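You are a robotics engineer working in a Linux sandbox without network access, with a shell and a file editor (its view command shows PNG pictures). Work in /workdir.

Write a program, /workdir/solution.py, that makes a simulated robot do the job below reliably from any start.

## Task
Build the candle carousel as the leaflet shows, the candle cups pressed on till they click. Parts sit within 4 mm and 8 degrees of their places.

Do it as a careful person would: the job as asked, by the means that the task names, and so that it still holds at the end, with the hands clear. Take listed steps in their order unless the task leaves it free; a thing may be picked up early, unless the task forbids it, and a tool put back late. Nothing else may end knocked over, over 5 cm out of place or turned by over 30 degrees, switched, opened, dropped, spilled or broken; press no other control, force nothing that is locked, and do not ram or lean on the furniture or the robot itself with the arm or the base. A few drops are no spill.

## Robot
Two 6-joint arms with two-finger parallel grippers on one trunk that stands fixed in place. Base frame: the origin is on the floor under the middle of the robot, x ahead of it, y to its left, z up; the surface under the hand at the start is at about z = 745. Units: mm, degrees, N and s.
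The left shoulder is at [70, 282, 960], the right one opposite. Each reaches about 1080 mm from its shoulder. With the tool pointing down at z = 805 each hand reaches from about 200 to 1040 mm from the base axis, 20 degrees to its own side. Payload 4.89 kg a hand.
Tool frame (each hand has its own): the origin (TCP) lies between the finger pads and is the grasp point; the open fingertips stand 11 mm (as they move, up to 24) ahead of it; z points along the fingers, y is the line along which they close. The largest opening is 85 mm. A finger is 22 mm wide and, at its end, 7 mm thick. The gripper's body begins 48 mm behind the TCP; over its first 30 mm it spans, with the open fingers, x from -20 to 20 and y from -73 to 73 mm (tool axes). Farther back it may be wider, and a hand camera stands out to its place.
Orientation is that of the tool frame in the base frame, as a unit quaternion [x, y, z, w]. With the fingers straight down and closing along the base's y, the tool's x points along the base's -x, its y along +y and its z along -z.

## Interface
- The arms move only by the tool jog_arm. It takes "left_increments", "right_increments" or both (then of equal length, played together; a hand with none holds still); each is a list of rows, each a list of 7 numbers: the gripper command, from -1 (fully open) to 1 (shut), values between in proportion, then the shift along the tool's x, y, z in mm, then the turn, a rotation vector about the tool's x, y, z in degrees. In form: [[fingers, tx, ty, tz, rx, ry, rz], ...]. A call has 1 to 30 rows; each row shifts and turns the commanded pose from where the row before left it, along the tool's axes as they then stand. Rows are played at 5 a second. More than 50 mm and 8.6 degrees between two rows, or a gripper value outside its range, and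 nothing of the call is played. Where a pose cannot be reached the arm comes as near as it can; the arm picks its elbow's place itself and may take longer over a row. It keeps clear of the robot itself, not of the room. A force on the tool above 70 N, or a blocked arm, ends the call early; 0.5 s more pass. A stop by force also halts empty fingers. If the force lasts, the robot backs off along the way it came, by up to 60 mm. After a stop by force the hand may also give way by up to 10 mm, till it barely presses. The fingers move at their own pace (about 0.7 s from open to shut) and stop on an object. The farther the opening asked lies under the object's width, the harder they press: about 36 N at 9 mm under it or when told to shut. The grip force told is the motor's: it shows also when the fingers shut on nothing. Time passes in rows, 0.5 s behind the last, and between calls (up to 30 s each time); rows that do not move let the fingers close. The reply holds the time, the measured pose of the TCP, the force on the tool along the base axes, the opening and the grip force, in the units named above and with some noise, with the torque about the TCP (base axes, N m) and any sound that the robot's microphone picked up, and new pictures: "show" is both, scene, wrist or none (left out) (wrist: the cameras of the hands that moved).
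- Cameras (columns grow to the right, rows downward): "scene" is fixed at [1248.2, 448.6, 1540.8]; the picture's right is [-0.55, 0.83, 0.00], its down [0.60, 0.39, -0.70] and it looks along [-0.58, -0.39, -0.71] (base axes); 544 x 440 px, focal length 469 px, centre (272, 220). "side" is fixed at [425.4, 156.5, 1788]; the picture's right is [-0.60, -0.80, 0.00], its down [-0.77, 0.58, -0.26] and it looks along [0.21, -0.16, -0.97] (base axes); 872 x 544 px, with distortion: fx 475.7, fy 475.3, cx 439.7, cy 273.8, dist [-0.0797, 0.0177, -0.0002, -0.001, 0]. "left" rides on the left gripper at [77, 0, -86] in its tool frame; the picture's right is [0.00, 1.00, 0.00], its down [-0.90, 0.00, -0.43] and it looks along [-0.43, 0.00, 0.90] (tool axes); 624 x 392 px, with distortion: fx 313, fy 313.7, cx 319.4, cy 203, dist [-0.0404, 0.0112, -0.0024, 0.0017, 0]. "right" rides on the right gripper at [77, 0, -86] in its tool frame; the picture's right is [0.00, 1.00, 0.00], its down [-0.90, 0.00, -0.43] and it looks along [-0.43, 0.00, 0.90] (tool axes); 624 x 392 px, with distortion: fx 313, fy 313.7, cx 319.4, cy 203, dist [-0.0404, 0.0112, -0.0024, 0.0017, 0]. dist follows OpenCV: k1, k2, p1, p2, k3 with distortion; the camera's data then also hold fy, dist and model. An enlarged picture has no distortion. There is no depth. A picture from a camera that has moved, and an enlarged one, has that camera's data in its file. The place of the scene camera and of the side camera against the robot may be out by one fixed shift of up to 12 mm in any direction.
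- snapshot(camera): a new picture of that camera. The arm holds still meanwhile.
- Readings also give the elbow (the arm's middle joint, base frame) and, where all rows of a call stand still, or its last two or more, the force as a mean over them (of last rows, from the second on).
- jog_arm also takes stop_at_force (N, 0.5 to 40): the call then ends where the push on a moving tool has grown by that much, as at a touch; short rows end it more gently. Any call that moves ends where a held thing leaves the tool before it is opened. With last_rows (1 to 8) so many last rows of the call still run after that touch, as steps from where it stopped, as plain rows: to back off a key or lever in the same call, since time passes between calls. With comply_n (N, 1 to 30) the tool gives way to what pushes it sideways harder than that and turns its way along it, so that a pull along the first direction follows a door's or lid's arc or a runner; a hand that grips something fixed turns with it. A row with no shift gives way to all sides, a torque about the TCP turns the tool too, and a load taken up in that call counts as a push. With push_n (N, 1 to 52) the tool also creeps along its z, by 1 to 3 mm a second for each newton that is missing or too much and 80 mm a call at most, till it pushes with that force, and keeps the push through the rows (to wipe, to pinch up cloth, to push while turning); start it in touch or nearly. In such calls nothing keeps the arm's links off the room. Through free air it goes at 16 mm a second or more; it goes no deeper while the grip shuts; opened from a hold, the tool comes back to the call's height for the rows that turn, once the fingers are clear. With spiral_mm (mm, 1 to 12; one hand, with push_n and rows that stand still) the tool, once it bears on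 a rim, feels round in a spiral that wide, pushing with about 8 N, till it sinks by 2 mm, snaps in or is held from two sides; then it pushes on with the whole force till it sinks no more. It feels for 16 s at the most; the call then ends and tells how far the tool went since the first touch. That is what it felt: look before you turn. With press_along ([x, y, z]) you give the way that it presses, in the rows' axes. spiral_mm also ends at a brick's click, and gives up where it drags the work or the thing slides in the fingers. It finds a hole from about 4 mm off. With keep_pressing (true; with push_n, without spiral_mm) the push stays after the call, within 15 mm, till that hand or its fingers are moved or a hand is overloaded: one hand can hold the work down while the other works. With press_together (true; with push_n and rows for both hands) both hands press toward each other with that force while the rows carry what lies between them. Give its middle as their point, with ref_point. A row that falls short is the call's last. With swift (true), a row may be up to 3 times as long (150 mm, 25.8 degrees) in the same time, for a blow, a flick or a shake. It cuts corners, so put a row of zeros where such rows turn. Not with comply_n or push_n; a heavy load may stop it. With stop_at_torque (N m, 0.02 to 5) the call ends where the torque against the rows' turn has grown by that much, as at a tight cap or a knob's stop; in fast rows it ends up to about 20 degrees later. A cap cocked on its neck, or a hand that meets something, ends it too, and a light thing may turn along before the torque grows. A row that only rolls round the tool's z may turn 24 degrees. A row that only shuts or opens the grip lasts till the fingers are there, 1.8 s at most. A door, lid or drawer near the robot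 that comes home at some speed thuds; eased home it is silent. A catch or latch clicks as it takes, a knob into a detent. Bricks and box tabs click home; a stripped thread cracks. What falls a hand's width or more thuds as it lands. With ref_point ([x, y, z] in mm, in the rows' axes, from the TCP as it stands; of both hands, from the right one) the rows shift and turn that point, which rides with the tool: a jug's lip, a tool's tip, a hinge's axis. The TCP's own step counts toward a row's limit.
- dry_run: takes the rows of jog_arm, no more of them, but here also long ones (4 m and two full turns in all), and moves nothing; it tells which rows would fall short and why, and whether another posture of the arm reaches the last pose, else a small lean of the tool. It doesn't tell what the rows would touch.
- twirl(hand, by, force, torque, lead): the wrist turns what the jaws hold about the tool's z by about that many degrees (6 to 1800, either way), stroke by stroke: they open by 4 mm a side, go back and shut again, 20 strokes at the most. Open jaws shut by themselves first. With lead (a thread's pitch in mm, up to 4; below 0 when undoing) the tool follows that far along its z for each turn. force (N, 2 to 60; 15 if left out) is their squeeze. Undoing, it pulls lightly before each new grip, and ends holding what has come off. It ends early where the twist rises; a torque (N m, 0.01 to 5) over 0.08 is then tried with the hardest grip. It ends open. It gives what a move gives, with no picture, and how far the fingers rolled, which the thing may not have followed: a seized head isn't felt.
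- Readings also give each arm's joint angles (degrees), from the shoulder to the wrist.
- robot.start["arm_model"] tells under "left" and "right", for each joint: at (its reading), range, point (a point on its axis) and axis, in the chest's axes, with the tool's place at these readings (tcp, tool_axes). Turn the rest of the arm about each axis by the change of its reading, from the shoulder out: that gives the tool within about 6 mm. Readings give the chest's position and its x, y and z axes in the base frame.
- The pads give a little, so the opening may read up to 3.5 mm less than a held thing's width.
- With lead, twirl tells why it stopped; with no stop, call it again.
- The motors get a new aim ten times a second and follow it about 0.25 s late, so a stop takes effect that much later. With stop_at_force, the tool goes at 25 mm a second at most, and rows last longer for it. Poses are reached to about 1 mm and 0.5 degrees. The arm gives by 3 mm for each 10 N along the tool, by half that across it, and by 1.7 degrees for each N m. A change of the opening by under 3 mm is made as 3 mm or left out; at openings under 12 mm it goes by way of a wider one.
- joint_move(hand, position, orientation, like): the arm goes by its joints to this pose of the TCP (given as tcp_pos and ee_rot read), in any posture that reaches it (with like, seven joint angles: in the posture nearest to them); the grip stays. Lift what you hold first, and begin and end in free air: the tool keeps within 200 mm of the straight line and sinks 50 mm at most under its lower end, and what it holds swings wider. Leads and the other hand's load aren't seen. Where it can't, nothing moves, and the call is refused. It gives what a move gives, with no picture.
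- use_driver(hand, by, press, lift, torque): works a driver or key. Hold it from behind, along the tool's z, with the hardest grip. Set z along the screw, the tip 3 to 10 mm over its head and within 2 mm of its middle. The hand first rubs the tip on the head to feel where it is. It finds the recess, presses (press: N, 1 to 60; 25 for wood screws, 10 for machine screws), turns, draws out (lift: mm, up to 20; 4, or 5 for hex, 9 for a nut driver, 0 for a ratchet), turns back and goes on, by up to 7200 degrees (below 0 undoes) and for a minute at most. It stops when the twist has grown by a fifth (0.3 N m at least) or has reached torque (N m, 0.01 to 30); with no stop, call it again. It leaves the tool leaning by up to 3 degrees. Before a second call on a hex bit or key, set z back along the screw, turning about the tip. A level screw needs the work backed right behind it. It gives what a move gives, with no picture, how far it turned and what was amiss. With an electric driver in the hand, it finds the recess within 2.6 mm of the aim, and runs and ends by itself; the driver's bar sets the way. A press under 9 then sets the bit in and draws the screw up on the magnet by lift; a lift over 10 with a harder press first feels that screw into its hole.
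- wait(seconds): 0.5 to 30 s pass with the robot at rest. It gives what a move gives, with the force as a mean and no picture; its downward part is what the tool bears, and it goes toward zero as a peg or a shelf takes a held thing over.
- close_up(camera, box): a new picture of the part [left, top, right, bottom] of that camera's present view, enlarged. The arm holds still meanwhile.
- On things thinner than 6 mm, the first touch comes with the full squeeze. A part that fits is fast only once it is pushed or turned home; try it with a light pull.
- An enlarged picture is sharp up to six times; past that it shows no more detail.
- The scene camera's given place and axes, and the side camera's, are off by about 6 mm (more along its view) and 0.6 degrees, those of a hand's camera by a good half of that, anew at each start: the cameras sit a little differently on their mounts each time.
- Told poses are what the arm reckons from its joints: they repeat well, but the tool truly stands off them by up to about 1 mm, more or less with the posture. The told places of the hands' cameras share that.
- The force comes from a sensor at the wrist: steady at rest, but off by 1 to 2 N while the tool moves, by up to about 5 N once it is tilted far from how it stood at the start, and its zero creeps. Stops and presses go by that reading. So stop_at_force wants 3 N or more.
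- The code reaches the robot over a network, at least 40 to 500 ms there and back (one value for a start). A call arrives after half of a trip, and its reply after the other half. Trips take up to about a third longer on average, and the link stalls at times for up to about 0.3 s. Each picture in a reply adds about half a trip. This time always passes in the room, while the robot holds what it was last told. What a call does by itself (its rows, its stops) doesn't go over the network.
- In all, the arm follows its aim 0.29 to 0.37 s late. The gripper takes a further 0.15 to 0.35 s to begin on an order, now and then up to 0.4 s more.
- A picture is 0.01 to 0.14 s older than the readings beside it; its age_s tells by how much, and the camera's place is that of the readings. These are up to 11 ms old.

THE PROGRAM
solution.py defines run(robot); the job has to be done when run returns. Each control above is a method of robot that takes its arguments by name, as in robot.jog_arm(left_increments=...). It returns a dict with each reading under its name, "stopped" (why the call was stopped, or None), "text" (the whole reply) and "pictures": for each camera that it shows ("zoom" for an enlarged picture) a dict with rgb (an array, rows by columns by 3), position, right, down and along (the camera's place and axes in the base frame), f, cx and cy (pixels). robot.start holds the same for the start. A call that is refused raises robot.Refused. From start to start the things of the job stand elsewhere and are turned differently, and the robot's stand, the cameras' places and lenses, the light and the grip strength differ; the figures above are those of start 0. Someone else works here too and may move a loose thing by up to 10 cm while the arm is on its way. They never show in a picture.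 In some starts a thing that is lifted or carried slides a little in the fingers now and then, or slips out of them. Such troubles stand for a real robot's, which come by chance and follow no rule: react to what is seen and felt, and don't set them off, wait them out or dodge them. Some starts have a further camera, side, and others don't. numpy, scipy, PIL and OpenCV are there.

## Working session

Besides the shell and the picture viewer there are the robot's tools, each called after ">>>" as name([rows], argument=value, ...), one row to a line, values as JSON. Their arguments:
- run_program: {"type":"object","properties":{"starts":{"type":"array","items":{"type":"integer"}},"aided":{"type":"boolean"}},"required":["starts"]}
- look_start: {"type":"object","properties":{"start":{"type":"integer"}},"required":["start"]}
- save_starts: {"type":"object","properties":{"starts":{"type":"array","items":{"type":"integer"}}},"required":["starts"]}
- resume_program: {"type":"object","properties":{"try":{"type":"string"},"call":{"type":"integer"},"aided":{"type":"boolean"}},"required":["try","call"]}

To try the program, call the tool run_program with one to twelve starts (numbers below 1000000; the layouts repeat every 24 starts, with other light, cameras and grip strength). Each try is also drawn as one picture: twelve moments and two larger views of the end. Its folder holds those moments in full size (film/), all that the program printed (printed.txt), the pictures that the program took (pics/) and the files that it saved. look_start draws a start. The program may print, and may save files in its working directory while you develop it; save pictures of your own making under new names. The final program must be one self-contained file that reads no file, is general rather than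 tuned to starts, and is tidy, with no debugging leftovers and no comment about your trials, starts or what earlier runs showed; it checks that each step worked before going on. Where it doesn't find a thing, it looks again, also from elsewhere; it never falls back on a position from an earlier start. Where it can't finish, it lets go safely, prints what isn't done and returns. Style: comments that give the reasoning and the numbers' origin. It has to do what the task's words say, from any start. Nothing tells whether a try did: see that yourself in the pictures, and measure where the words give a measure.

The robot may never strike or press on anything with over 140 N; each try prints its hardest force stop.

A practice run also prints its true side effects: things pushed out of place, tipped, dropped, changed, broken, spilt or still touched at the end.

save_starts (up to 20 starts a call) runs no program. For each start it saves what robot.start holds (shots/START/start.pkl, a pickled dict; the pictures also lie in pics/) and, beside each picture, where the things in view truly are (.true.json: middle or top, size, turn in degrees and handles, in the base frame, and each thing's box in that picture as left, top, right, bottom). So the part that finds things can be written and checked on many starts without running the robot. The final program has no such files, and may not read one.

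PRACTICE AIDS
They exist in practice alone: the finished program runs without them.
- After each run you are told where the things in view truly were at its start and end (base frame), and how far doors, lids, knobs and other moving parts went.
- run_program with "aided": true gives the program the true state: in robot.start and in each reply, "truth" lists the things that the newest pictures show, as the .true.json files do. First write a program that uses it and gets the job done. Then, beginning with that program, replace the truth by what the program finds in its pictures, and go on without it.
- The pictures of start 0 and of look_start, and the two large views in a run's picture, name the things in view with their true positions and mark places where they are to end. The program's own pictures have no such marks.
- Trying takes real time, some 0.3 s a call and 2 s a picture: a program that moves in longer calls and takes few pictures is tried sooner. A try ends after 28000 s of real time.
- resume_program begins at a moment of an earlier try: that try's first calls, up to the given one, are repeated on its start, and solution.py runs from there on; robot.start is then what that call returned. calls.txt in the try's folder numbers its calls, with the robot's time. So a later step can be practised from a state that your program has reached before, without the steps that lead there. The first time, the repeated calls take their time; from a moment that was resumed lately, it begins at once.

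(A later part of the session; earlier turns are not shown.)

>>> run_program(starts=[1386,1351,1370], aided=true)

```text
start 1386: the program ran to its end; ended at 382 s after 200 calls; force stops 0; side effects: none; picture: runs/034_start1386/film.png
truly, at the start (base frame, mm): chime candle middle [936.0, 180.0, 782.0], turned -88.0 degrees; chime candle middle [783.0, 215.0, 782.0], turned 71.0 degrees; chime candle middle [633.0, 377.0, 773.0], turned 6.0 degrees; spindle middle [766.0, -144.0, 824.0], turned -90.0 degrees; turntable middle [683.0, 149.0, 766.0], turned -176.0 degrees; fir tree middle [631.0, 70.0, 769.0], turned 33.0 degrees; fir tree middle [697.0, -344.0, 778.0], turned 24.0 degrees; fir tree middle [904.0, -380.0, 778.0], turned 73.0 degrees; fan hub middle [754.0, -433.0, 770.0], turned 76.0 degrees; fan vane middle [873.0, 141.0, 760.0], turned 55.0 degrees; fan vane middle [865.0, 263.0, 765.0], turned 130.0 degrees; fan vane middle [957.0, 255.0, 756.0], turned -116.0 degrees; fan vane middle [848.0, -175.0, 762.0], turned 20.0 degrees; fan vane middle [633.0, -302.0, 753.0], turned -83.0 degrees; fan vane middle [970.0, -296.0, 756.0], turned -89.0 degrees; finial middle [735.0, -185.0, 770.0], turned 175.0 degrees
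truly, at the end (base frame, mm): chime candle middle [936.0, 180.0, 782.0], turned -88.0 degrees; chime candle middle [783.0, 215.0, 782.0], turned 71.0 degrees; chime candle middle [633.0, 377.0, 773.0], turned 6.0 degrees; spindle middle [766.0, -144.0, 824.0], turned -90.0 degrees; turntable middle [683.0, 149.0, 766.0], turned -176.0 degrees; fir tree middle [631.0, 70.0, 769.0], turned 33.0 degrees; fir tree middle [697.0, -344.0, 778.0], turned 24.0 degrees; fir tree middle [904.0, -380.0, 778.0], turned 73.0 degrees; fan hub middle [754.0, -434.0, 770.0], turned 76.0 degrees; fan vane middle [873.0, 141.0, 760.0], turned 55.0 degrees; fan vane middle [865.0, 263.0, 765.0], turned 130.0 degrees; fan vane middle [957.0, 255.0, 756.0], turned -116.0 degrees; fan vane middle [848.0, -175.0, 762.0], turned 20.0 degrees; fan vane middle [633.0, -302.0, 753.0], turned -83.0 degrees; fan vane middle [970.0, -296.0, 756.0], turned -89.0 degrees; finial middle [735.0, -185.0, 770.0], turned 175.0 degrees
Not done, as practice ends. Not in the carousel: 1 x spindle, 1 x turntable, 3 x tree, 3 x candle, 1 x hub, 6 x vane, 1 x finial.

start 1351: the program ran to its end; ended at 403 s after 215 calls; force stops 0; side effects: none; picture: runs/034_start1351/film.png
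truly, at the start (base frame, mm): chime candle middle [608.0, 193.0, 752.0], turned 90.0 degrees; chime candle middle [903.0, 357.0, 782.0], turned -109.0 degrees; chime candle middle [791.0, 392.0, 782.0], turned 24.0 degrees; spindle middle [766.0, -144.0, 824.0], turned -90.0 degrees; turntable middle [697.0, 389.0, 766.0], turned 140.0 degrees; fir tree middle [688.0, 73.0, 778.0], turned -14.0 degrees; fir tree middle [729.0, -241.0, 778.0], turned 17.0 degrees; fir tree middle [796.0, -277.0, 778.0], turned -8.0 degrees; fan hub middle [794.0, -409.0, 770.0], turned 152.0 degrees; fan vane middle [798.0, 199.0, 760.0], turned 85.0 degrees; fan vane middle [892.0, 210.0, 760.0], turned 152.0 degrees; fan vane middle [880.0, 292.0, 760.0], turned -36.0 degrees; fan vane middle [919.0, -173.0, 759.0], turned -5.0 degrees; fan vane middle [660.0, -362.0, 760.0], turned 117.0 degrees; fan vane middle [826.0, -197.0, 760.0], turned 158.0 degrees; finial middle [668.0, -297.0, 770.0], turned 85.0 degrees
truly, at the end (base frame, mm): chime candle middle [608.0, 193.0, 752.0], turned 90.0 degrees; chime candle middle [903.0, 357.0, 782.0], turned -110.0 degrees; chime candle middle [791.0, 392.0, 782.0], turned 24.0 degrees; spindle middle [766.0, -144.0, 824.0], turned -90.0 degrees; turntable middle [697.0, 389.0, 766.0], turned 140.0 degrees; fir tree middle [688.0, 73.0, 778.0], turned -14.0 degrees; fir tree middle [729.0, -241.0, 778.0], turned 17.0 degrees; fir tree middle [796.0, -277.0, 778.0], turned -8.0 degrees; fan hub middle [794.0, -409.0, 770.0], turned 152.0 degrees; fan vane middle [799.0, 199.0, 760.0], turned 85.0 degrees; fan vane middle [892.0, 210.0, 760.0], turned 152.0 degrees; fan vane middle [880.0, 292.0, 760.0], turned -36.0 degrees;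 fan vane middle [919.0, -173.0, 759.0], turned -5.0 degrees; fan vane middle [660.0, -363.0, 760.0], turned 117.0 degrees; fan vane middle [826.0, -197.0, 760.0], turned 158.0 degrees; finial middle [668.0, -297.0, 770.0], turned 85.0 degrees
Setback: a cup is no longer where it was.
Not done, as practice ends. Not in the carousel: 1 x spindle, 1 x turntable, 3 x tree, 3 x candle, 1 x hub, 6 x vane, 1 x finial.

start 1370: the program ran to its end; ended at 373 s after 198 calls; force stops 0; side effects: none; picture: runs/034_start1370/film.png
truly, at the start (base frame, mm): chime candle middle [739.0, 158.0, 782.0], turned 59.0 degrees; chime candle middle [937.0, 69.0, 782.0], turned 32.0 degrees; chime candle middle [642.0, 265.0, 782.0], turned -22.0 degrees; spindle middle [766.0, -194.0, 824.0], turned -90.0 degrees; turntable middle [715.0, 280.0, 766.0], turned -90.0 degrees; fir tree middle [668.0, -35.0, 778.0], turned -166.0 degrees; fir tree middle [709.0, -355.0, 778.0], turned 166.0 degrees; fir tree middle [832.0, -411.0, 778.0], turned -56.0 degrees; fan hub middle [730.0, -441.0, 770.0], turned 9.0 degrees; fan vane middle [864.0, 90.0, 771.0], turned 0.0 degrees; fan vane middle [864.0, 160.0, 771.0], turned 0.0 degrees; fan vane middle [955.0, 201.0, 757.0], turned 36.0 degrees; fan vane middle [839.0, -225.0, 762.0], turned -5.0 degrees; fan vane middle [922.0, -283.0, 755.0], turned -177.0 degrees; fan vane middle [909.0, -415.0, 760.0], turned -40.0 degrees; finial middle [784.0, -295.0, 770.0], turned -5.0 degrees
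truly, at the end (base frame, mm): chime candle middle [739.0, 158.0, 782.0], turned 59.0 degrees; chime candle middle [937.0, 69.0, 782.0], turned 32.0 degrees; chime candle middle [642.0, 265.0, 782.0], turned -22.0 degrees; spindle middle [766.0, -194.0, 824.0], turned -90.0 degrees; turntable middle [715.0, 280.0, 766.0], turned -90.0 degrees; fir tree middle [668.0, -35.0, 778.0], turned -166.0 degrees; fir tree middle [709.0, -355.0, 778.0], turned 166.0 degrees; fir tree middle [832.0, -411.0, 778.0], turned -56.0 degrees; fan hub middle [730.0, -441.0, 770.0], turned 9.0 degrees; fan vane middle [864.0, 90.0, 771.0], turned 0.0 degrees; fan vane middle [864.0, 160.0, 771.0], turned 0.0 degrees; fan vane middle [955.0, 201.0, 757.0], turned 36.0 degrees; fan vane middle [839.0, -225.0, 762.0], turned -5.0 degrees; fan vane middle [922.0, -283.0, 755.0], turned -177.0 degrees; fan vane middle [909.0, -415.0, 760.0], turned -40.0 degrees; finial middle [784.0, -295.0, 770.0], turned -5.0 degrees
Not done, as practice ends. Not in the carousel: 1 x spindle, 1 x turntable, 3 x tree, 3 x candle, 1 x hub, 6 x vane, 1 x finial.
```

```bash
cd /workdir; for d in runs/034_*; do echo == $d; grep -E " AT |follow base" $d/log.txt | cut -c12-230; done
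```

```text
== runs/034_start1351
  follow base True [-0.1  0.5  0.  -0.   0.   0. ] yaw -0 
  follow base True [-0.2 -0.1  0.  -0.   0.  -0. ] yaw 0 
  AT pressed [('chime candle', [608.0, 193.0, 752.0], 90), ('chime candle', [903.0, 357.0, 782.0], 0), ('chime candle', [791.0, 392.0, 782.0], 0), ('spindle', [766.0, -144.0, 824.0], 1)] tcp [881.4  -8.7 803.3] aim [881
  AT eased [('chime candle', [608.0, 193.0, 752.0], 90), ('chime candle', [903.0, 357.0, 782.0], 0), ('chime candle', [791.0, 392.0, 782.0], 0), ('spindle', [766.0, -144.0, 824.0], 1)] tcp [881.4  -8.6 803.3] aim [881.2
  AT opened [('chime candle', [608.0, 193.0, 752.0], 90), ('chime candle', [903.0, 357.0, 782.0], 0), ('chime candle', [791.0, 392.0, 782.0], 0), ('spindle', [766.0, -144.0, 824.0], 1)] tcp [881.4  -8.6 803.3] aim [881.
  AT left [('chime candle', [608.0, 193.0, 752.0], 90), ('chime candle', [903.0, 357.0, 782.0], 0), ('chime candle', [791.0, 392.0, 782.0], 0), ('spindle', [766.0, -144.0, 824.0], 1)] tcp [880.7  -8.2 850.3] aim [881.1 
  follow base True [ 0.2 -0.4  0.  -0.   0.  -0.1] yaw -0 
  follow base True [ 0.   0.2  0.  -0.   0.  -0.1] yaw -0 
  AT pressed [('chime candle', [608.0, 193.0, 752.0], 90), ('chime candle', [903.0, 357.0, 782.0], 0), ('chime candle', [791.0, 392.0, 782.0], 0), ('spindle', [766.0, -144.0, 824.0], 1)] tcp [776.4  54.2 802.3] aim [776
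  AT eased [('chime candle', [608.0, 193.0, 752.0], 90), ('chime candle', [903.0, 357.0, 782.0], 0), ('chime candle', [791.0, 392.0, 782.0], 0), ('spindle', [766.0, -144.0, 824.0], 1)] tcp [776.4  54.2 802.4] aim [776.3
  AT opened [('chime candle', [608.0, 193.0, 752.0], 90), ('chime candle', [903.0, 357.0, 782.0], 0), ('chime candle', [791.0, 392.0, 782.0], 0), ('spindle', [766.0, -144.0, 824.0], 1)] tcp [776.4  54.2 802.4] aim [776.
  AT left [('chime candle', [608.0, 193.0, 752.0], 90), ('chime candle', [903.0, 357.0, 782.0], 0), ('chime candle', [791.0, 392.0, 782.0], 0), ('spindle', [766.0, -144.0, 824.0], 1)] tcp [776.4  54.1 849.6] aim [776.3 
  follow base True [ 0.6  1.8 -0.   0.   0.  -0.7] yaw 0 
  follow base True [-0.1 -0.2  0.  -0.   0.   0. ] yaw 0 
  AT pressed [('chime candle', [608.0, 193.0, 752.0], 90), ('chime candle', [903.0, 357.0, 782.0], 0), ('chime candle', [791.0, 392.0, 782.0], 0), ('spindle', [766.0, -144.0, 824.0], 1)] tcp [775.2 -72.2 803.1] aim [774
  AT eased [('chime candle', [608.0, 193.0, 752.0], 90), ('chime candle', [903.0, 357.0, 782.0], 0), ('chime candle', [791.0, 392.0, 782.0], 0), ('spindle', [766.0, -144.0, 824.0], 1)] tcp [775.2 -72.2 803.1] aim [774.9
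  AT opened [('chime candle', [608.0, 193.0, 752.0], 90), ('chime candle', [903.0, 357.0, 782.0], 0), ('chime candle', [791.0, 392.0, 782.0], 0), ('spindle', [766.0, -144.0, 824.0], 1)] tcp [775.2 -72.2 803.1] aim [775.
  AT left [('chime candle', [608.0, 193.0, 752.0], 90), ('chime candle', [903.0, 357.0, 782.0], 0), ('chime candle', [791.0, 392.0, 782.0], 0), ('spindle', [766.0, -144.0, 824.0], 1)] tcp [774.8 -71.8 860.7] aim [775.  
== runs/034_start1370
  follow base True [ 0.1 -0.2  0.  -0.   0.   0. ] yaw -0 
  follow base True [ 0.2  0.3  0.   0.  -0.   0. ] yaw -0 
  AT pressed [('chime candle', [739.0, 158.0, 782.0], 0), ('chime candle', [937.0, 69.0, 782.0], 0), ('chime candle', [642.0, 265.0, 782.0], 0), ('spindle', [766.0, -194.0, 824.0], 1)] tcp [881.4 -59.1 802.9] aim [881.1
  AT eased [('chime candle', [739.0, 158.0, 782.0], 0), ('chime candle', [937.0, 69.0, 782.0], 0), ('chime candle', [642.0, 265.0, 782.0], 0), ('spindle', [766.0, -194.0, 824.0], 1)] tcp [881.4 -59.1 802.9] aim [881.1 -
  AT opened [('chime candle', [739.0, 158.0, 782.0], 0), ('chime candle', [937.0, 69.0, 782.0], 0), ('chime candle', [642.0, 265.0, 782.0], 0), ('spindle', [766.0, -194.0, 824.0], 1)] tcp [881.4 -59.1 802.9] aim [881.2 
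  AT left [('chime candle', [739.0, 158.0, 782.0], 0), ('chime candle', [937.0, 69.0, 782.0], 0), ('chime candle', [642.0, 265.0, 782.0], 0), ('spindle', [766.0, -194.0, 824.0], 1)] tcp [880.6 -58.8 849.1] aim [881.1 -5
  follow base True [ 0.3 -0.4  0.  -0.  -0.  -0.3] yaw -0 
  follow base True [ 0.2  0.4  0.  -0.   0.  -0.3] yaw 0 
  AT pressed [('chime candle', [739.0, 158.0, 782.0], 0), ('chime candle', [937.0, 69.0, 782.0], 0), ('chime candle', [642.0, 265.0, 782.0], 0), ('spindle', [766.0, -194.0, 824.0], 1)] tcp [771.6   3.9 804.5] aim [771.7
  AT eased [('chime candle', [739.0, 158.0, 782.0], 0), ('chime candle', [937.0, 69.0, 782.0], 0), ('chime candle', [642.0, 265.0, 782.0], 0), ('spindle', [766.0, -194.0, 824.0], 1)] tcp [771.7   3.9 804.5] aim [771.7  
  AT opened [('chime candle', [739.0, 158.0, 782.0], 0), ('chime candle', [937.0, 69.0, 782.0], 0), ('chime candle', [642.0, 265.0, 782.0], 0), ('spindle', [766.0, -194.0, 824.0], 1)] tcp [771.7   3.8 804.5] aim [771.7 
  AT left [('chime candle', [739.0, 158.0, 782.0], 0), ('chime candle', [937.0, 69.0, 782.0], 0), ('chime candle', [642.0, 265.0, 782.0], 0), ('spindle', [766.0, -194.0, 824.0], 1)] tcp [771.5   4.1 851.7] aim [771.7   
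  follow base True [ 0.1 -0.3 -0.  -0.   0.   0.2] yaw -0 
  follow base True [ 0.   0.3 -0.   0.   0.   0.1] yaw 0 
  AT pressed [('chime candle', [739.0, 158.0, 782.0], 0), ('chime candle', [937.0, 69.0, 782.0], 0), ('chime candle', [642.0, 265.0, 782.0], 0), ('spindle', [766.0, -194.0, 824.0], 1)] tcp [ 770.4 -124.3  803.7] aim [ 7
  AT eased [('chime candle', [739.0, 158.0, 782.0], 0), ('chime candle', [937.0, 69.0, 782.0], 0), ('chime candle', [642.0, 265.0, 782.0], 0), ('spindle', [766.0, -194.0, 824.0], 1)] tcp [ 770.4 -124.3  803.7] aim [ 770
  AT opened [('chime candle', [739.0, 158.0, 782.0], 0), ('chime candle', [937.0, 69.0, 782.0], 0), ('chime candle', [642.0, 265.0, 782.0], 0), ('spindle', [766.0, -194.0, 824.0], 1)] tcp [ 770.5 -124.1  802.9] aim [ 77
  AT left [('chime candle', [739.0, 158.0, 782.0], 0), ('chime candle', [937.0, 69.0, 782.0], 0), ('chime candle', [642.0, 265.0, 782.0], 0), ('spindle', [766.0, -194.0, 824.0], 1)] tcp [ 770.9 -124.2  852.1] aim [ 770.
== runs/034_start1386
  follow base True [ 0.1  0.2 -0.  -0.   0.   0.1] yaw -0 
  follow base True [ 0.2  0.1 -0.   0.  -0.   0.1] yaw -0 
  AT pressed [('chime candle', [936.0, 180.0, 782.0], 0), ('chime candle', [783.0, 215.0, 782.0], 0), ('chime candle', [633.0, 377.0, 773.0], 0), ('spindle', [766.0, -144.0, 824.0], 1)] tcp [879.6  -9.1 803.1] aim [879.
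  AT eased [('chime candle', [936.0, 180.0, 782.0], 0), ('chime candle', [783.0, 215.0, 782.0], 0), ('chime candle', [633.0, 377.0, 773.0], 0), ('spindle', [766.0, -144.0, 824.0], 1)] tcp [879.7  -9.1 803.1] aim [879.6 
  AT opened [('chime candle', [936.0, 180.0, 782.0], 0), ('chime candle', [783.0, 215.0, 782.0], 0), ('chime candle', [633.0, 377.0, 773.0], 0), ('spindle', [766.0, -144.0, 824.0], 1)] tcp [879.6  -9.1 803.1] aim [879.6
  AT left [('chime candle', [936.0, 180.0, 782.0], 0), ('chime candle', [783.0, 215.0, 782.0], 0), ('chime candle', [633.0, 377.0, 773.0], 0), ('spindle', [766.0, -144.0, 824.0], 1)] tcp [879.3  -9.  849.9] aim [879.5  
  follow base True [-0.3 -0.1 -0.  -0.  -0.  -0.2] yaw 0 
  follow base True [ 0.1 -0.1 -0.   0.   0.  -0. ] yaw -0 
  AT pressed [('chime candle', [936.0, 180.0, 782.0], 0), ('chime candle', [783.0, 215.0, 782.0], 0), ('chime candle', [633.0, 377.0, 773.0], 0), ('spindle', [766.0, -144.0, 824.0], 1)] tcp [774.2  53.8 803.9] aim [774.
  AT eased [('chime candle', [936.0, 180.0, 782.0], 0), ('chime candle', [783.0, 215.0, 782.0], 0), ('chime candle', [633.0, 377.0, 773.0], 0), ('spindle', [766.0, -144.0, 824.0], 1)] tcp [774.2  53.8 803.9] aim [774.  
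  AT opened [('chime candle', [936.0, 180.0, 782.0], 0), ('chime candle', [783.0, 215.0, 782.0], 0), ('chime candle', [633.0, 377.0, 773.0], 0), ('spindle', [766.0, -144.0, 824.0], 1)] tcp [774.3  53.8 801.9] aim [774.1
  AT left [('chime candle', [936.0, 180.0, 782.0], 0), ('chime candle', [783.0, 215.0, 782.0], 0), ('chime candle', [633.0, 377.0, 773.0], 0), ('spindle', [766.0, -144.0, 824.0], 1)] tcp [774.1  54.1 851.5] aim [774.1  
  follow base True [ 0.3  0.1  0.   0.   0.  -0.1] yaw -0 
  follow base True [ 0.3  0.3 -0.   0.   0.   0. ] yaw 0 
  AT pressed [('chime candle', [936.0, 180.0, 782.0], 0), ('chime candle', [783.0, 215.0, 782.0], 0), ('chime candle', [633.0, 377.0, 773.0], 0), ('spindle', [766.0, -144.0, 824.0], 1)] tcp [773.6 -74.2 802.5] aim [773.
  AT eased [('chime candle', [936.0, 180.0, 782.0], 0), ('chime candle', [783.0, 215.0, 782.0], 0), ('chime candle', [633.0, 377.0, 773.0], 0), ('spindle', [766.0, -144.0, 824.0], 1)] tcp [773.7 -74.2 802.5] aim [773.4 
  AT opened [('chime candle', [936.0, 180.0, 782.0], 0), ('chime candle', [783.0, 215.0, 782.0], 0), ('chime candle', [633.0, 377.0, 773.0], 0), ('spindle', [766.0, -144.0, 824.0], 1)] tcp [773.7 -74.2 802.5] aim [773.5
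  AT left [('chime candle', [936.0, 180.0, 782.0], 0), ('chime candle', [783.0, 215.0, 782.0], 0), ('chime candle', [633.0, 377.0, 773.0], 0), ('spindle', [766.0, -144.0, 824.0], 1)] tcp [773.7 -72.9 868. ] aim [773.6 -
```

```bash
cd /workdir; for d in runs/034_*; do echo == $d; grep -E " AT | go " $d/log.txt | sed 's/\[(.*)\]//' | cut -c12-130 | grep -B1 -A2 "AT pressed" | grep -v "^--"; done; echo; for f in 032_start1370:46 031_start1351:46 031_start1353:46 029_start335:45; do sed -n "$((${f#*:}-11)),$((${f#*:}-7))p" runs/${f%:*}/log.txt | cut -c1-120; echo; done
```

```text
== runs/034_start1351
  go True off [ 0.3 -0.5 -0.8] F [ 0.9 -1.8  6.1] w 20.9
  AT pressed  tcp [881.4  -8.7 803.3] aim [881.2  -8.3 803.9] F [ 0.9 -1.8  6.1] w 20.9
  AT eased  tcp [881.4  -8.6 803.3] aim [881.2  -8.4 804.9] F [ 1.7 -2.1  4.9] w 20.9
  AT opened  tcp [881.4  -8.6 803.3] aim [881.3  -8.4 804.6] F [ 0.8 -0.8  0.7] w 33.6
  go True off [ 0.2  0.1 -0.1] F [-1.8  0.   7.6] w 20.9
  AT pressed  tcp [776.4  54.2 802.3] aim [776.2  54.1 802.4] F [-1.8  0.   7.6] w 20.9
  AT eased  tcp [776.4  54.2 802.4] aim [776.3  54.2 803.9] F [-0.9  0.5  6.2] w 20.9
  AT opened  tcp [776.4  54.2 802.4] aim [776.3  54.2 803.6] F [ 0.6 -0.1 -0.1] w 33.6
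  go True off [ 0.4 -0.2 -0.5] F [-0.9  1.7  7.5] w 20.4
  AT pressed  tcp [775.2 -72.2 803.1] aim [774.9 -72.  803.5] F [-0.9  1.7  7.5] w 20.4
  AT eased  tcp [775.2 -72.2 803.1] aim [774.9 -72.1 804.8] F [-1.1  1.   5.6] w 20.4
  AT opened  tcp [775.2 -72.2 803.1] aim [775.  -72.1 804.5] F [ 0.4  0.  -0.3] w 34.3
== runs/034_start1370
  go True off [ 0.4 -0.4 -1.9] F [-0.2  0.   9. ] w 20.8
  AT pressed  tcp [881.4 -59.1 802.9] aim [881.1 -58.8 804.4] F [-0.2  0.   9. ] w 20.8
  AT eased  tcp [881.4 -59.1 802.9] aim [881.1 -58.8 805.9] F [ 0.9 -0.4  4.6] w 20.8
  AT opened  tcp [881.4 -59.1 802.9] aim [881.2 -58.9 805.3] F [ 0.1 -0.2  0.6] w 34.1
  go True off [-0.1 -0.2 -0.5] F [-2.1  1.3  8.7] w 20.8
  AT pressed  tcp [771.6   3.9 804.5] aim [771.7   4.  804.9] F [-2.1  1.3  8.7] w 20.8
  AT eased  tcp [771.7   3.9 804.5] aim [771.7   4.  806.5] F [-0.8  0.3  3.4] w 20.8
  AT opened  tcp [771.7   3.8 804.5] aim [771.7   4.  806.1] F [-0.2 -0.4 -0.2] w 34.1
  go True off [-0.2 -0.2 -0.3] F [-0.6  0.3  3.7] w 20.8
  AT pressed  tcp [ 770.4 -124.3  803.7] aim [ 770.6 -124.1  804. ] F [-0.6  0.3  3.7] w 20.8
  AT eased  tcp [ 770.4 -124.3  803.7] aim [ 770.5 -124.1  804.4] F [0.  0.  2.8] w 20.8
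  AT opened  tcp [ 770.5 -124.1  802.9] aim [ 770.5 -124.1  804.1] F [ 0.  -0.1  0.2] w 33.5
== runs/034_start1386
  go True off [ 0.1 -0.4 -0.6] F [-3.   0.6  7.4] w 20.8
  AT pressed  tcp [879.6  -9.1 803.1] aim [879.6  -8.8 803.6] F [-3.   0.6  7.4] w 20.8
  AT eased  tcp [879.7  -9.1 803.1] aim [879.6  -8.9 804.9] F [ 0.3 -2.   3.9] w 20.8
  AT opened  tcp [879.6  -9.1 803.1] aim [879.6  -8.9 804.5] F [-0.7 -0.7 -0.3] w 33.5
  go True off [ 0.3 -0.  -0.2] F [-1.5 -0.3  3.5] w 20.8
  AT pressed  tcp [774.2  53.8 803.9] aim [774.   53.8 804. ] F [-1.5 -0.3  3.5] w 20.8
  AT eased  tcp [774.2  53.8 803.9] aim [774.   53.8 804.5] F [-1.9 -0.4  3.7] w 20.8
  AT opened  tcp [774.3  53.8 801.9] aim [774.1  53.8 804. ] F [-0.7 -0.3 -0.6] w 33.5
  go True off [ 0.3 -0.7 -0.6] F [-2.  -1.  12.1] w 20.8
  AT pressed  tcp [773.6 -74.2 802.5] aim [773.3 -73.6 802.9] F [-2.  -1.  12.1] w 20.8
  AT eased  tcp [773.7 -74.2 802.5] aim [773.4 -73.8 805.4] F [-0.3 -1.8  4.9] w 20.8
  AT opened  tcp [773.7 -74.2 802.5] aim [773.5 -73.8 804.8] F [ 0.2 -0.5 -0.8] w 34.5

  309   75   go True off [0.2 0.2 7.3] F [-2.9  1.5 11.4] w 20.8
  310   75   go False off [ 0.1 -0.1  8.6] F [-5.2  2.4 18. ] w 20.8
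  312   75      TEXT heard: snap
  312   75   go False off [0.2 0.1 8.6] F [-6.2  3.6 20.9] w 20.8
  314   75   go True off [ 0.3  0.1 -0.3] F [-2.9  1.   7.8] w 20.8

  303   58   go True off [ 0.2 -0.4  6.8] F [-3.5  2.1 13.5] w 20.9
  305   58   go False off [ 0.2 -0.1  8.2] F [-4.2  2.6 19.4] w 20.9
  306   58      TEXT heard: snap
  306   58   go False off [ 0.2 -0.2  8. ] F [-6.4  1.6 22.3] w 20.9
  308   58   go True off [ 0.3 -0.3 -1. ] F [-1.9  0.5  8.8] w 20.9

  284   62   go True off [0.6 0.4 7. ] F [-3.6  1.7 13.5] w 20.8
  285   62   go False off [0.5 0.3 8.5] F [-5.2  2.1 18.6] w 20.8
  286   62      TEXT heard: snap
  286   62   go False off [0.6 0.4 8.5] F [-5.6  2.8 23.3] w 20.8
  288   62   go True off [ 0.7  0.3 -0.5] F [-2.4  0.3  8.3] w 20.8

  305   64   go True off [ 0.5 -0.1  7.1] F [-2.9  1.7 14.1] w 20.7
  306   64   go False off [ 0.7 -0.3  9.1] F [-3.9  2.1 17.6] w 20.7
  308   64      TEXT heard: snap
  308   64   go False off [0.4 0.1 8.4] F [-3.5  0.2 21.9] w 20.7
  309   64   go True off [ 0.5 -0.1 -0.5] F [ 1.9 -1.4  7.8] w 20.7
```

```bash
cd /workdir; ls; wc -l src/*.py; cat src/k_job.py
```

```text
dev
meas.py
mont.py
pics
runs
shots
solution.py
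src
start0
tab.py
tmp
    96 src/a_base.py
   157 src/b_shapes.py
   107 src/c_parts.py
   187 src/d_vision.py
   247 src/e_arm.py
   263 src/f_room.py
   106 src/g_layout.py
   322 src/h_find.py
   361 src/i_plan.py
   355 src/j_bench.py
   368 src/k_job.py
  2569 total


# ---------------------------------------------------------------------------------------------
# Building.
# ---------------------------------------------------------------------------------------------

GIVE = 0.3  # mm that the arm gives along the tool for each newton

# The ways to put a part down for a new grasp: first those that leave it right side up, then those that leave
# it on its side, as half a turn takes two goes. A vane rolled by -50 to 35 degrees settles right side up, and
# one rolled by -110 to -90 on its side; a cup, a finial and a disc right themselves if they lean by much less
# than the 55, 38 and 80 degrees at which they would tip over.
LAY_BY_RESTS = {"cup": [[np.eye(4), turn(Y, 25)], [RESTS["cup"][3]]], "spindle": [RESTS["spindle"][1:]],
                "candle": [[np.eye(4)], [RESTS["candle"][1]]], "finial": [[np.eye(4), turn(Y, 20)]],
                **{disc: [[np.eye(4), turn(Y, 30)]] for disc in PEG_PERIOD},
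                "vane": [[RESTS["vane"][0], *(turn(X, roll) for roll in (0, -48, 24))],
                         [turn(X, roll) for roll in (-90, -108)]]}


class Job(Bench):
    def lacking(self):
        """The kinds that are not yet all in the carousel, in the leaflet's order, with how many are not."""
        built = [p.kind for p in self.room.parts if p.parent]
        return {kind: KIT[kind] - built.count(kind) for kind in SEATS if built.count(kind) < KIT[kind]}

    def seat_targets(self, kind):
        """The free seats, their poses and their costs. Far seats go first, as fewer grasps reach them."""
        seats = self.free_seats(kind)
        poses = [seat_pose(kind, *seat) for seat in seats]
        ranges = np.array([min(norm(t[:3, 3] - arm.kin.shoulder) for arm in self.ready) for t in poses])
        return seats, poses, (ranges.max() - ranges) / 60

    def onward_costs(self, part, poses):
        """By quick tests alone, how much dearer than the best it is to get to a seat from each pose; 6 at most."""
        options, best = seating_grasps(part.kind), np.full(len(poses), 99.0)
        for arm in self.ready if self.free_seats(part.kind) else ():
            puts = Stances(self.room, arm, part, options, *self.seat_targets(part.kind)[1:]).totals.min(1)
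            puts += [grasp.cost for grasp in options]
            some = np.flatnonzero(np.isfinite(puts))
            if len(some):
                costs = Stances(self.room, arm, part, [options[g] for g in some], poses).totals + puts[some, None]
                best = np.minimum(best, costs.min(0).reshape(len(poses), -1).min(1))
        return np.minimum(best - best.min(), 6)

    def lay_by_targets(self, part, *others):
        """Sets of poses to put a part down in, with costs and the drop allowed; last come those that don't right it.

        The costs have some noise, so that a second go at a part doesn't repeat the first.
        """
        for rests in LAY_BY_RESTS.get(part.kind, [[np.eye(4)]]) + [[pose(t[:3, :3])] for t in (part.pose, *others)]:
            spots = free_spots(self.room, part, rests[0])
            if not spots:
                continue
            places, costs = (np.array(column) for column in zip(*spots))
            settled = lay_bys(part, rests[0], places)
            # The next grasp comes from the top, which had best lean toward the robot. A vane's leans to its left.
            tops = np.cross(Z, settled[..., :3, 0]) if part.kind == "vane" else settled[..., :3, 2]
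            costs = costs[:, None] + 1 + np.sum(tops * unit(places * [1, 1, 0])[:, None], -1)
            costs += self.onward_costs(part, settled.reshape(-1, 4, 4)).reshape(costs.shape)
            sets = [lay_bys(part, rest, places) for rest in rests]
            penalties = [(costs + 0.7 * rank + self.random.uniform(0, 0.5, poses.shape[:2])).ravel()
                         for rank, poses in enumerate(sets)]
            drop = 12 if part.kind == "vane" or rests[0][2, 2] < 1 else 0
            yield [t for poses in sets for t in poses.reshape(-1, 4, 4)], np.concatenate(penalties), drop

    def plan(self, part):
        """(arm, stance for taking, stance for putting): to a seat if some grasp serves for that, or to a lay-by."""
        arm = self.arm_for(part.centre)
        handicaps = {other: 1.5 * (other is not arm) for other in self.ready}
        if part.kind not in (*PEG_PERIOD, "vane"):
            part.pose = part.pose @ turn(Z, heading(part.pose[2, :3]))  # so that one spin has the fingers close level
        plan = plan_move(self.room, part, seating_grasps(part.kind), handicaps, *self.seat_targets(part.kind)[1:])
        part.regrasp = not plan
        if part.regrasp:
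            rough = [g for other in self.ready for g in rough_grasps(self.room, other, part, self.random)]
            options = grasps(part.kind) + rough
            plans = (plan_move(self.room, part, options, handicaps, *targets) for targets in self.lay_by_targets(part))
            plan = next(filter(None, plans), None)
        return plan

    def fetch(self, kind):
        """Takes up one more part of a kind, with a grasp that can seat it if there is one."""
        for first in (True, False, False, False):
            if kind in self.missing() and (first or not self.loose(kind)):
                self.search(kind)
        if kind not in self.lacking():  # It has turned up in its seat.
            return
        if not self.loose(kind):
            raise Impasse(f"a {kind} is nowhere to be found")
        # First what lies on the carousel, and then what the arm that is out can take.
        part = min(self.loose(kind), key=lambda p: (p.tries, norm(p.centre - self.base.centre) > 100,
                                                    self.arm_for(p.centre) is not self.active, -p.centre[2]))
        part.tries += 1
        arm, was = self.arm_for(part.centre), part.centre
        local = move(inv(self.room.mat), was)
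        views = self.views_of(arm, part.outline(22), 3, [part])
        self.review(views, local - 60, local + 60, part)
        near = [p for p in self.loose(kind) if p is part or norm(p.centre - was) < 30]
        if not near:
            raise Setback(f"a {kind} is no longer where it was", was)
        part = min(near, key=lambda p: norm(p.centre - was))
        if kind in FLIPS:
            part.pose = right_way_up(kind, part.pose, self.with_side_views(part, views), self.room.blockers(part))
        plan = self.plan(part)
        if plan:
            self.pick(plan[0], part, plan[1])
        elif part.tries > 1:  # By now any neighbour of its kind that can be taken has gone.
            self.shove(part)
            raise Setback(f"a {kind} lay where no grasp gets at it", part.centre)

    def shove(self, part):
        """Pushes a part out of a tight place, with too little force to harm what it may meet."""
        plan = plan_shove(self.room, sorted(self.ready, key=lambda arm: arm is not self.active), part, self.random)
        if plan:
            arm, tool, way, stroke = plan
            self.enter(arm, tool, way, 0, 0)
            self.room.strike(part)
            arm.creep(shift(stroke) @ tool, 5, 2)
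            arm.creep(tool)

    def pick(self, arm, part, stance):
        grasp, blockers = stance.grasp, self.room.blockers(part)
        part.pose = stance.tool @ grasp.hold
        self.enter(arm, stance.tool, stance.retreat, 35, grasp.opening)
        # A last look: the part may have been moved, and from here the arm's own errors cancel.
        view = arm.look(part.outline(8))
        t = fit(part.shape, part.pose, [view], belief(0.6, 1), 2, blockers)
        in_view = len(visible_edges(part.shape, t, view, blockers)[0]) > 30
        if in_view and support(part.shape, t, [view], blockers) < 0.35:
            self.room.strike(part)
            raise Setback(f"a {part.kind} is no longer where it was", part.centre)
        tool = t @ inv(grasp.hold)
        arm.creep(tool, 6, 4)
        short = (inv(arm.at) @ tool)[:3, 3]
        if norm(short) > (2.5 if part.tries < 2 else 4):  # A shallower hold will do rather than none.
            grasp.cost += 0.5  # so that another grasp gets its turn
            raise Setback("something is in the fingers' way", part.centre)
        arm.grip(0)
        if not grasp.narrowest < arm.opening < grasp.width + 2:
            grasp.cost += 0.5
            arm.grip(grasp.opening)
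            raise Setback(f"the fingers have not shut squarely on a {part.kind}", part.centre)
        self.room.parts.remove(part)
        part.tries = 0
        hold = shift(short * [1, 0, 1]) @ grasp.hold  # The fingers have centred it.
        if grasp.rough:
            hold = squared(part.kind, hold, grasp.width, arm.opening)
        arm.held, arm.grasp, arm.narrowest = (part, hold), grasp, grasp.narrowest
        self.lift(arm, shift(stance.lift) @ tool)
        self.check_hold(arm)

    def lift(self, arm, top):
        """Raises a part into free air. Near the table's edge it goes slantwise toward the mat, if there is room."""
        arm.way_out = top
        if self.room.from_edge(top[:3, 3]) < 75:
            clear = shift((MAT_THICKNESS + 5) * Z) @ arm.aim
            for slant in (1.5, 0.7):
                way, gap = self.room.shaft(arm, clear, unit(Z + slant * self.room.mat[:3, 0]), arm.opening,
                                           self.room.things(), arm.held, least=4)
                if gap > 0 and arm.creep(clear, 15):
                    arm.way_out = shift(way) @ clear
                    break
        arm.withdraw()

    def check_hold(self, arm, also=np.zeros((0, 3))):
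        """Measures how the part lies in the fingers. Gives the picture, which shows the points in `also` too."""
        part, hold = arm.held
        view = arm.look(np.vstack([move(arm.at @ hold, 1.1 * part.shape.corners), also]))
        shape, tool = part.shape, view.tool
        view.blockers = [(fingers(round(arm.opening) - 2), tool)]  # Edges that graze a pad show poorly.
        pads = np.array([0, 0, fingertip(arm.opening) - 7])
        guess, pivot = tool @ hold, move(inv(hold), pads)
        if part.kind in PEG_PERIOD:  # A disc rolls a little as the pads close on its boss.
            rolled = [guess @ turn(Z, a) for a in sorted(range(-20, 21, 2), key=abs)]
            guess = max(rolled, key=lambda t: support(shape, t, [view]))
        # Between the pads a part can slide in their plane and turn about the line of closing, and little else.
        # One picture tells little along its line of sight, so the plainer story wins unless it fits clearly worse.
        plumb = tool @ turn(Y, -np.degrees(np.arctan2(tool[2, 0], -tool[2, 2])))
        firm, sagged = belief((0.7, 0.5, 0.7), 1, tool), belief((0.7, 0.5, 5), 1, plumb)
        swung = belief((3, 0.5, 5), (1.5, 15, 1.5), plumb)
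        poses = [fit(shape, guess, [view], prior, reach, pivot=pivot)
                 for prior, reach in ((firm, 2), (sagged, 5), (swung, 5))]
        scores = [support(shape, t, [view], slack=0.35) for t in poses]
        if max(scores) < 0.6:
            starts = [tool @ shift([x, 0, z]) @ turn_about(pads, Y, a) @ hold
                      for x, z, a in corners(range(-9, 10, 3), range(-6, 16, 3), range(-30, 31, 10))]
            start = max(starts, key=lambda t: support(shape, t, [view], slack=1.5))
            poses.append(fit(shape, guess, [view], swung, 3, pivot=pivot, start=start))
            scores.append(support(shape, poses[-1], [view], slack=0.35))
        t = poses[int(np.argmax(np.maximum(scores, 0.42) + [0.13, 0.09, 0, 0][:len(scores)]))]
        arm.held = (part, inv(tool) @ t)
        view.blockers.append((shape, t))
        return view

    def stance_for(self, arm, *targets):
        """The best way to have the part in the hand at one of the targets, or None.

        The hold has been measured by now, so the gaps that were planned for its errors may be used up.
        """
        part, hold = arm.held
        grasp = Grasp(hold, arm.grasp.width, arm.grasp.opening)
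        result = cheapest([Stances(self.room, arm, part, [grasp], *targets, least=0.2)])
        return result and result[1][0]

    def let_go(self, arm, stance):
        """Opens the fingers, once the arm no longer presses, and takes the hand away."""
        if arm.force[2] > 3:
            arm.go(shift(GIVE * (arm.force[2] - 1.5) * Z) @ arm.aim)
        (part, hold), arm.held = arm.held, None
        part.pose, part.tries = arm.at @ hold, 0
        self.room.parts.append(part)
        arm.grip(stance.grasp.opening)
        arm.way_out = shift(stance.retreat) @ arm.aim

    def put_down(self, arm):
        """Puts the part in the hand down on a free spot of the mat."""
        part, hold = arm.held
        stances = (self.stance_for(arm, *targets) for targets in self.lay_by_targets(part, DOWN @ hold))
        stance = next(filter(None, stances), None)
        if not stance:
            raise Impasse(f"there is no place to put a {part.kind} down")
        self.enter(arm, stance.tool, stance.lift, 25)
        if part.tries < 3:
            part.tries += 1
            self.check_hold(arm)
        tool = stance.tool @ stance.grasp.hold @ inv(arm.held[1])
        if not stance.allows(self.room, arm, tool):
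            return
        if arm.creep(shift(5 * Z) @ tool, 5):
            arm.creep(shift(-1.5 * Z) @ tool, 4, 1.5)
        self.let_go(arm, stance)
        self.room.tried.append(part.centre)
        arm.withdraw()

    def insert(self, arm):
        """Seats the part in the hand."""
        part = arm.held[0]
        part.tries += 1
        seats, poses, penalties = self.seat_targets(part.kind)
        stance = part.tries <= 4 and self.stance_for(arm, poses, penalties)
        if not stance:
            arm.grasp.cost += 1  # so that another grasp gets its turn
            part.regrasp, part.tries = True, 0
            return
        parent, seat = seats[stance.target]
        depth = SEATS[part.kind][2]
        mouth = move(poses[stance.target], np.array(corners((-18, 18), (-18, 18), (depth - 12, depth + 4))))
        toward = heading(parent.centre - arm.kin.shoulder)
        turns = [stance.tool] + [leaning(toward, tilt, toward) for tilt in (0, 25)]
        views = self.views_of(arm, np.vstack([parent.outline(5), mouth]), 2, [parent], turns)
        if not self.follow(parent, views):
            raise Setback(f"the {parent.kind} is not as it was", parent.centre)
        stance = self.stance_for(arm, [seat_pose(part.kind, parent, seat)])
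        if not stance:
            return
        home = inv(parent.pose) @ stance.tool @ stance.grasp.hold
        self.enter(arm, stance.tool, stance.lift, depth + 14)
        self.follow(parent, views + [self.check_hold(arm, mouth)])
        home = parent.pose @ home
        if not (stance.allows(self.room, arm, home @ inv(arm.held[1])) and self.push_home(arm, home, depth)):
            return
        self.let_go(arm, stance)
        self.mount(part, parent, seat)
        arm.withdraw()
        if part.kind != "cup" and not self.verify(part):
            raise Setback(f"a {part.kind} has not stayed in its seat", part.centre)

    def push_home(self, arm, home, depth):
        """Slides the part in the hand to its pose `home` from `depth` mm above. Tells whether it got there."""
        def tool_at(height):
            return home @ shift(height * Z) @ inv(arm.held[1])

        def height():
            return (inv(home) @ arm.at @ arm.held[1])[2, 3]

        # The chamfers take up about 2 mm. A repeated try aims a little to one side, another one each time.
        tries = arm.held[0].tries
        home = shift(ring(1.2 * (tries > 2), self.random.uniform(0, 360))) @ home
        if not arm.go(tool_at(depth + 10), stop_at_force=6) or not arm.creep(tool_at(depth + 2), 6, 3):
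            return False
        if depth > 40 and arm.creep(tool_at(depth - 10), 6, 2):
            arm.creep(tool_at(10))  # Once threaded, a long way is gone faster.
        if arm.held[0].kind != "cup":
            for force in (5, 8, 12):
                arm.creep(tool_at(-5), force, 2)
                if height() < 1.5:
                    return True
            return False
        arm.creep(tool_at(-5), 5, 2)
        if height() > depth + 0.5:
            return False
        # A cup's catch holds it 3 to 5 mm high. Aiming below the seat loads the arm like a spring, up to about 60 N.
        for under in (3, 6, 9, 12, 14):
            arm.go(tool_at(-under), 2)
            clicked = "snap" in arm.text or "click" in arm.text
            if clicked or arm.stopped or arm.force[2] > 55:
                break
        arm.go(tool_at(0), 3)
        if not clicked:
            self.check_hold(arm)
        return clicked or height() < 1.5

    def recover(self, setback):
        """Takes stock after a setback: first of the carousel, if that may have suffered, then of the loose parts."""
        if self.active:
            self.active.withdraw()
        if setback.near is not None:
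            if self.room.from_axis(setback.near) < 170:
                self.inspect()
            self.scan(setback.near, 130)

    def build(self):
        """Each round does what comes next for the carousel as it is seen to be, so mishaps are made good."""
        self.get_bearings()
        setback, idle, fewest = None, 0, sum(KIT.values())
        while idle < 24:  # rounds since the carousel last grew; a part takes two, or four with a new grasp
            try:
                idle, lacking, last, setback = idle + 1, self.lacking(), setback, None
                if sum(lacking.values()) < fewest:
                    idle, fewest = 0, sum(lacking.values())
                    self.room.tried.clear()
                    for arm in self.arms:
                        arm.balked.clear()
                due, held = next(iter(lacking), None), self.active.held
                if last:
                    self.recover(last)
                elif held and (held[0].regrasp or held[0].kind != due):
                    self.put_down(self.active)
                elif held:
                    self.insert(self.active)
                elif due:
                    self.fetch(due)
                elif self.inspect():
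                    return
            except Setback as trouble:
                setback = trouble
                print(f"Setback: {trouble}.")
        raise Impasse("the tries for the next part are used up")

    def finish(self):
        """Puts down what is still held and takes the hands clear."""
        arm = self.active
        for _ in range(4):
            try:
                while arm and arm.held:
                    self.put_down(arm)
                if arm:
                    self.park(arm)
                return
            except (Setback, Impasse):
                if arm.held and arm.way_out is None:  # Failing a free spot, straight down onto whatever is there.
                    top, arm.held = arm.aim, None
                    arm.creep(shift((self.room.mat[2, 3] - top[2, 3]) * Z) @ top, 4)
                    arm.grip(arm.grasp.opening)
                    arm.way_out = top


def run(robot):
    job = None
    try:
        job = Job(robot)
        job.build()
        print("The carousel is built.")
    except (Impasse, Setback, robot.Refused) as reason:
        left = ", ".join(f"{n} x {kind}" for kind, n in (job.lacking() if job else KIT).items())
        print(f"Not done, as {reason}. Not in the carousel: {left}.")
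    if job:
        job.finish()
```

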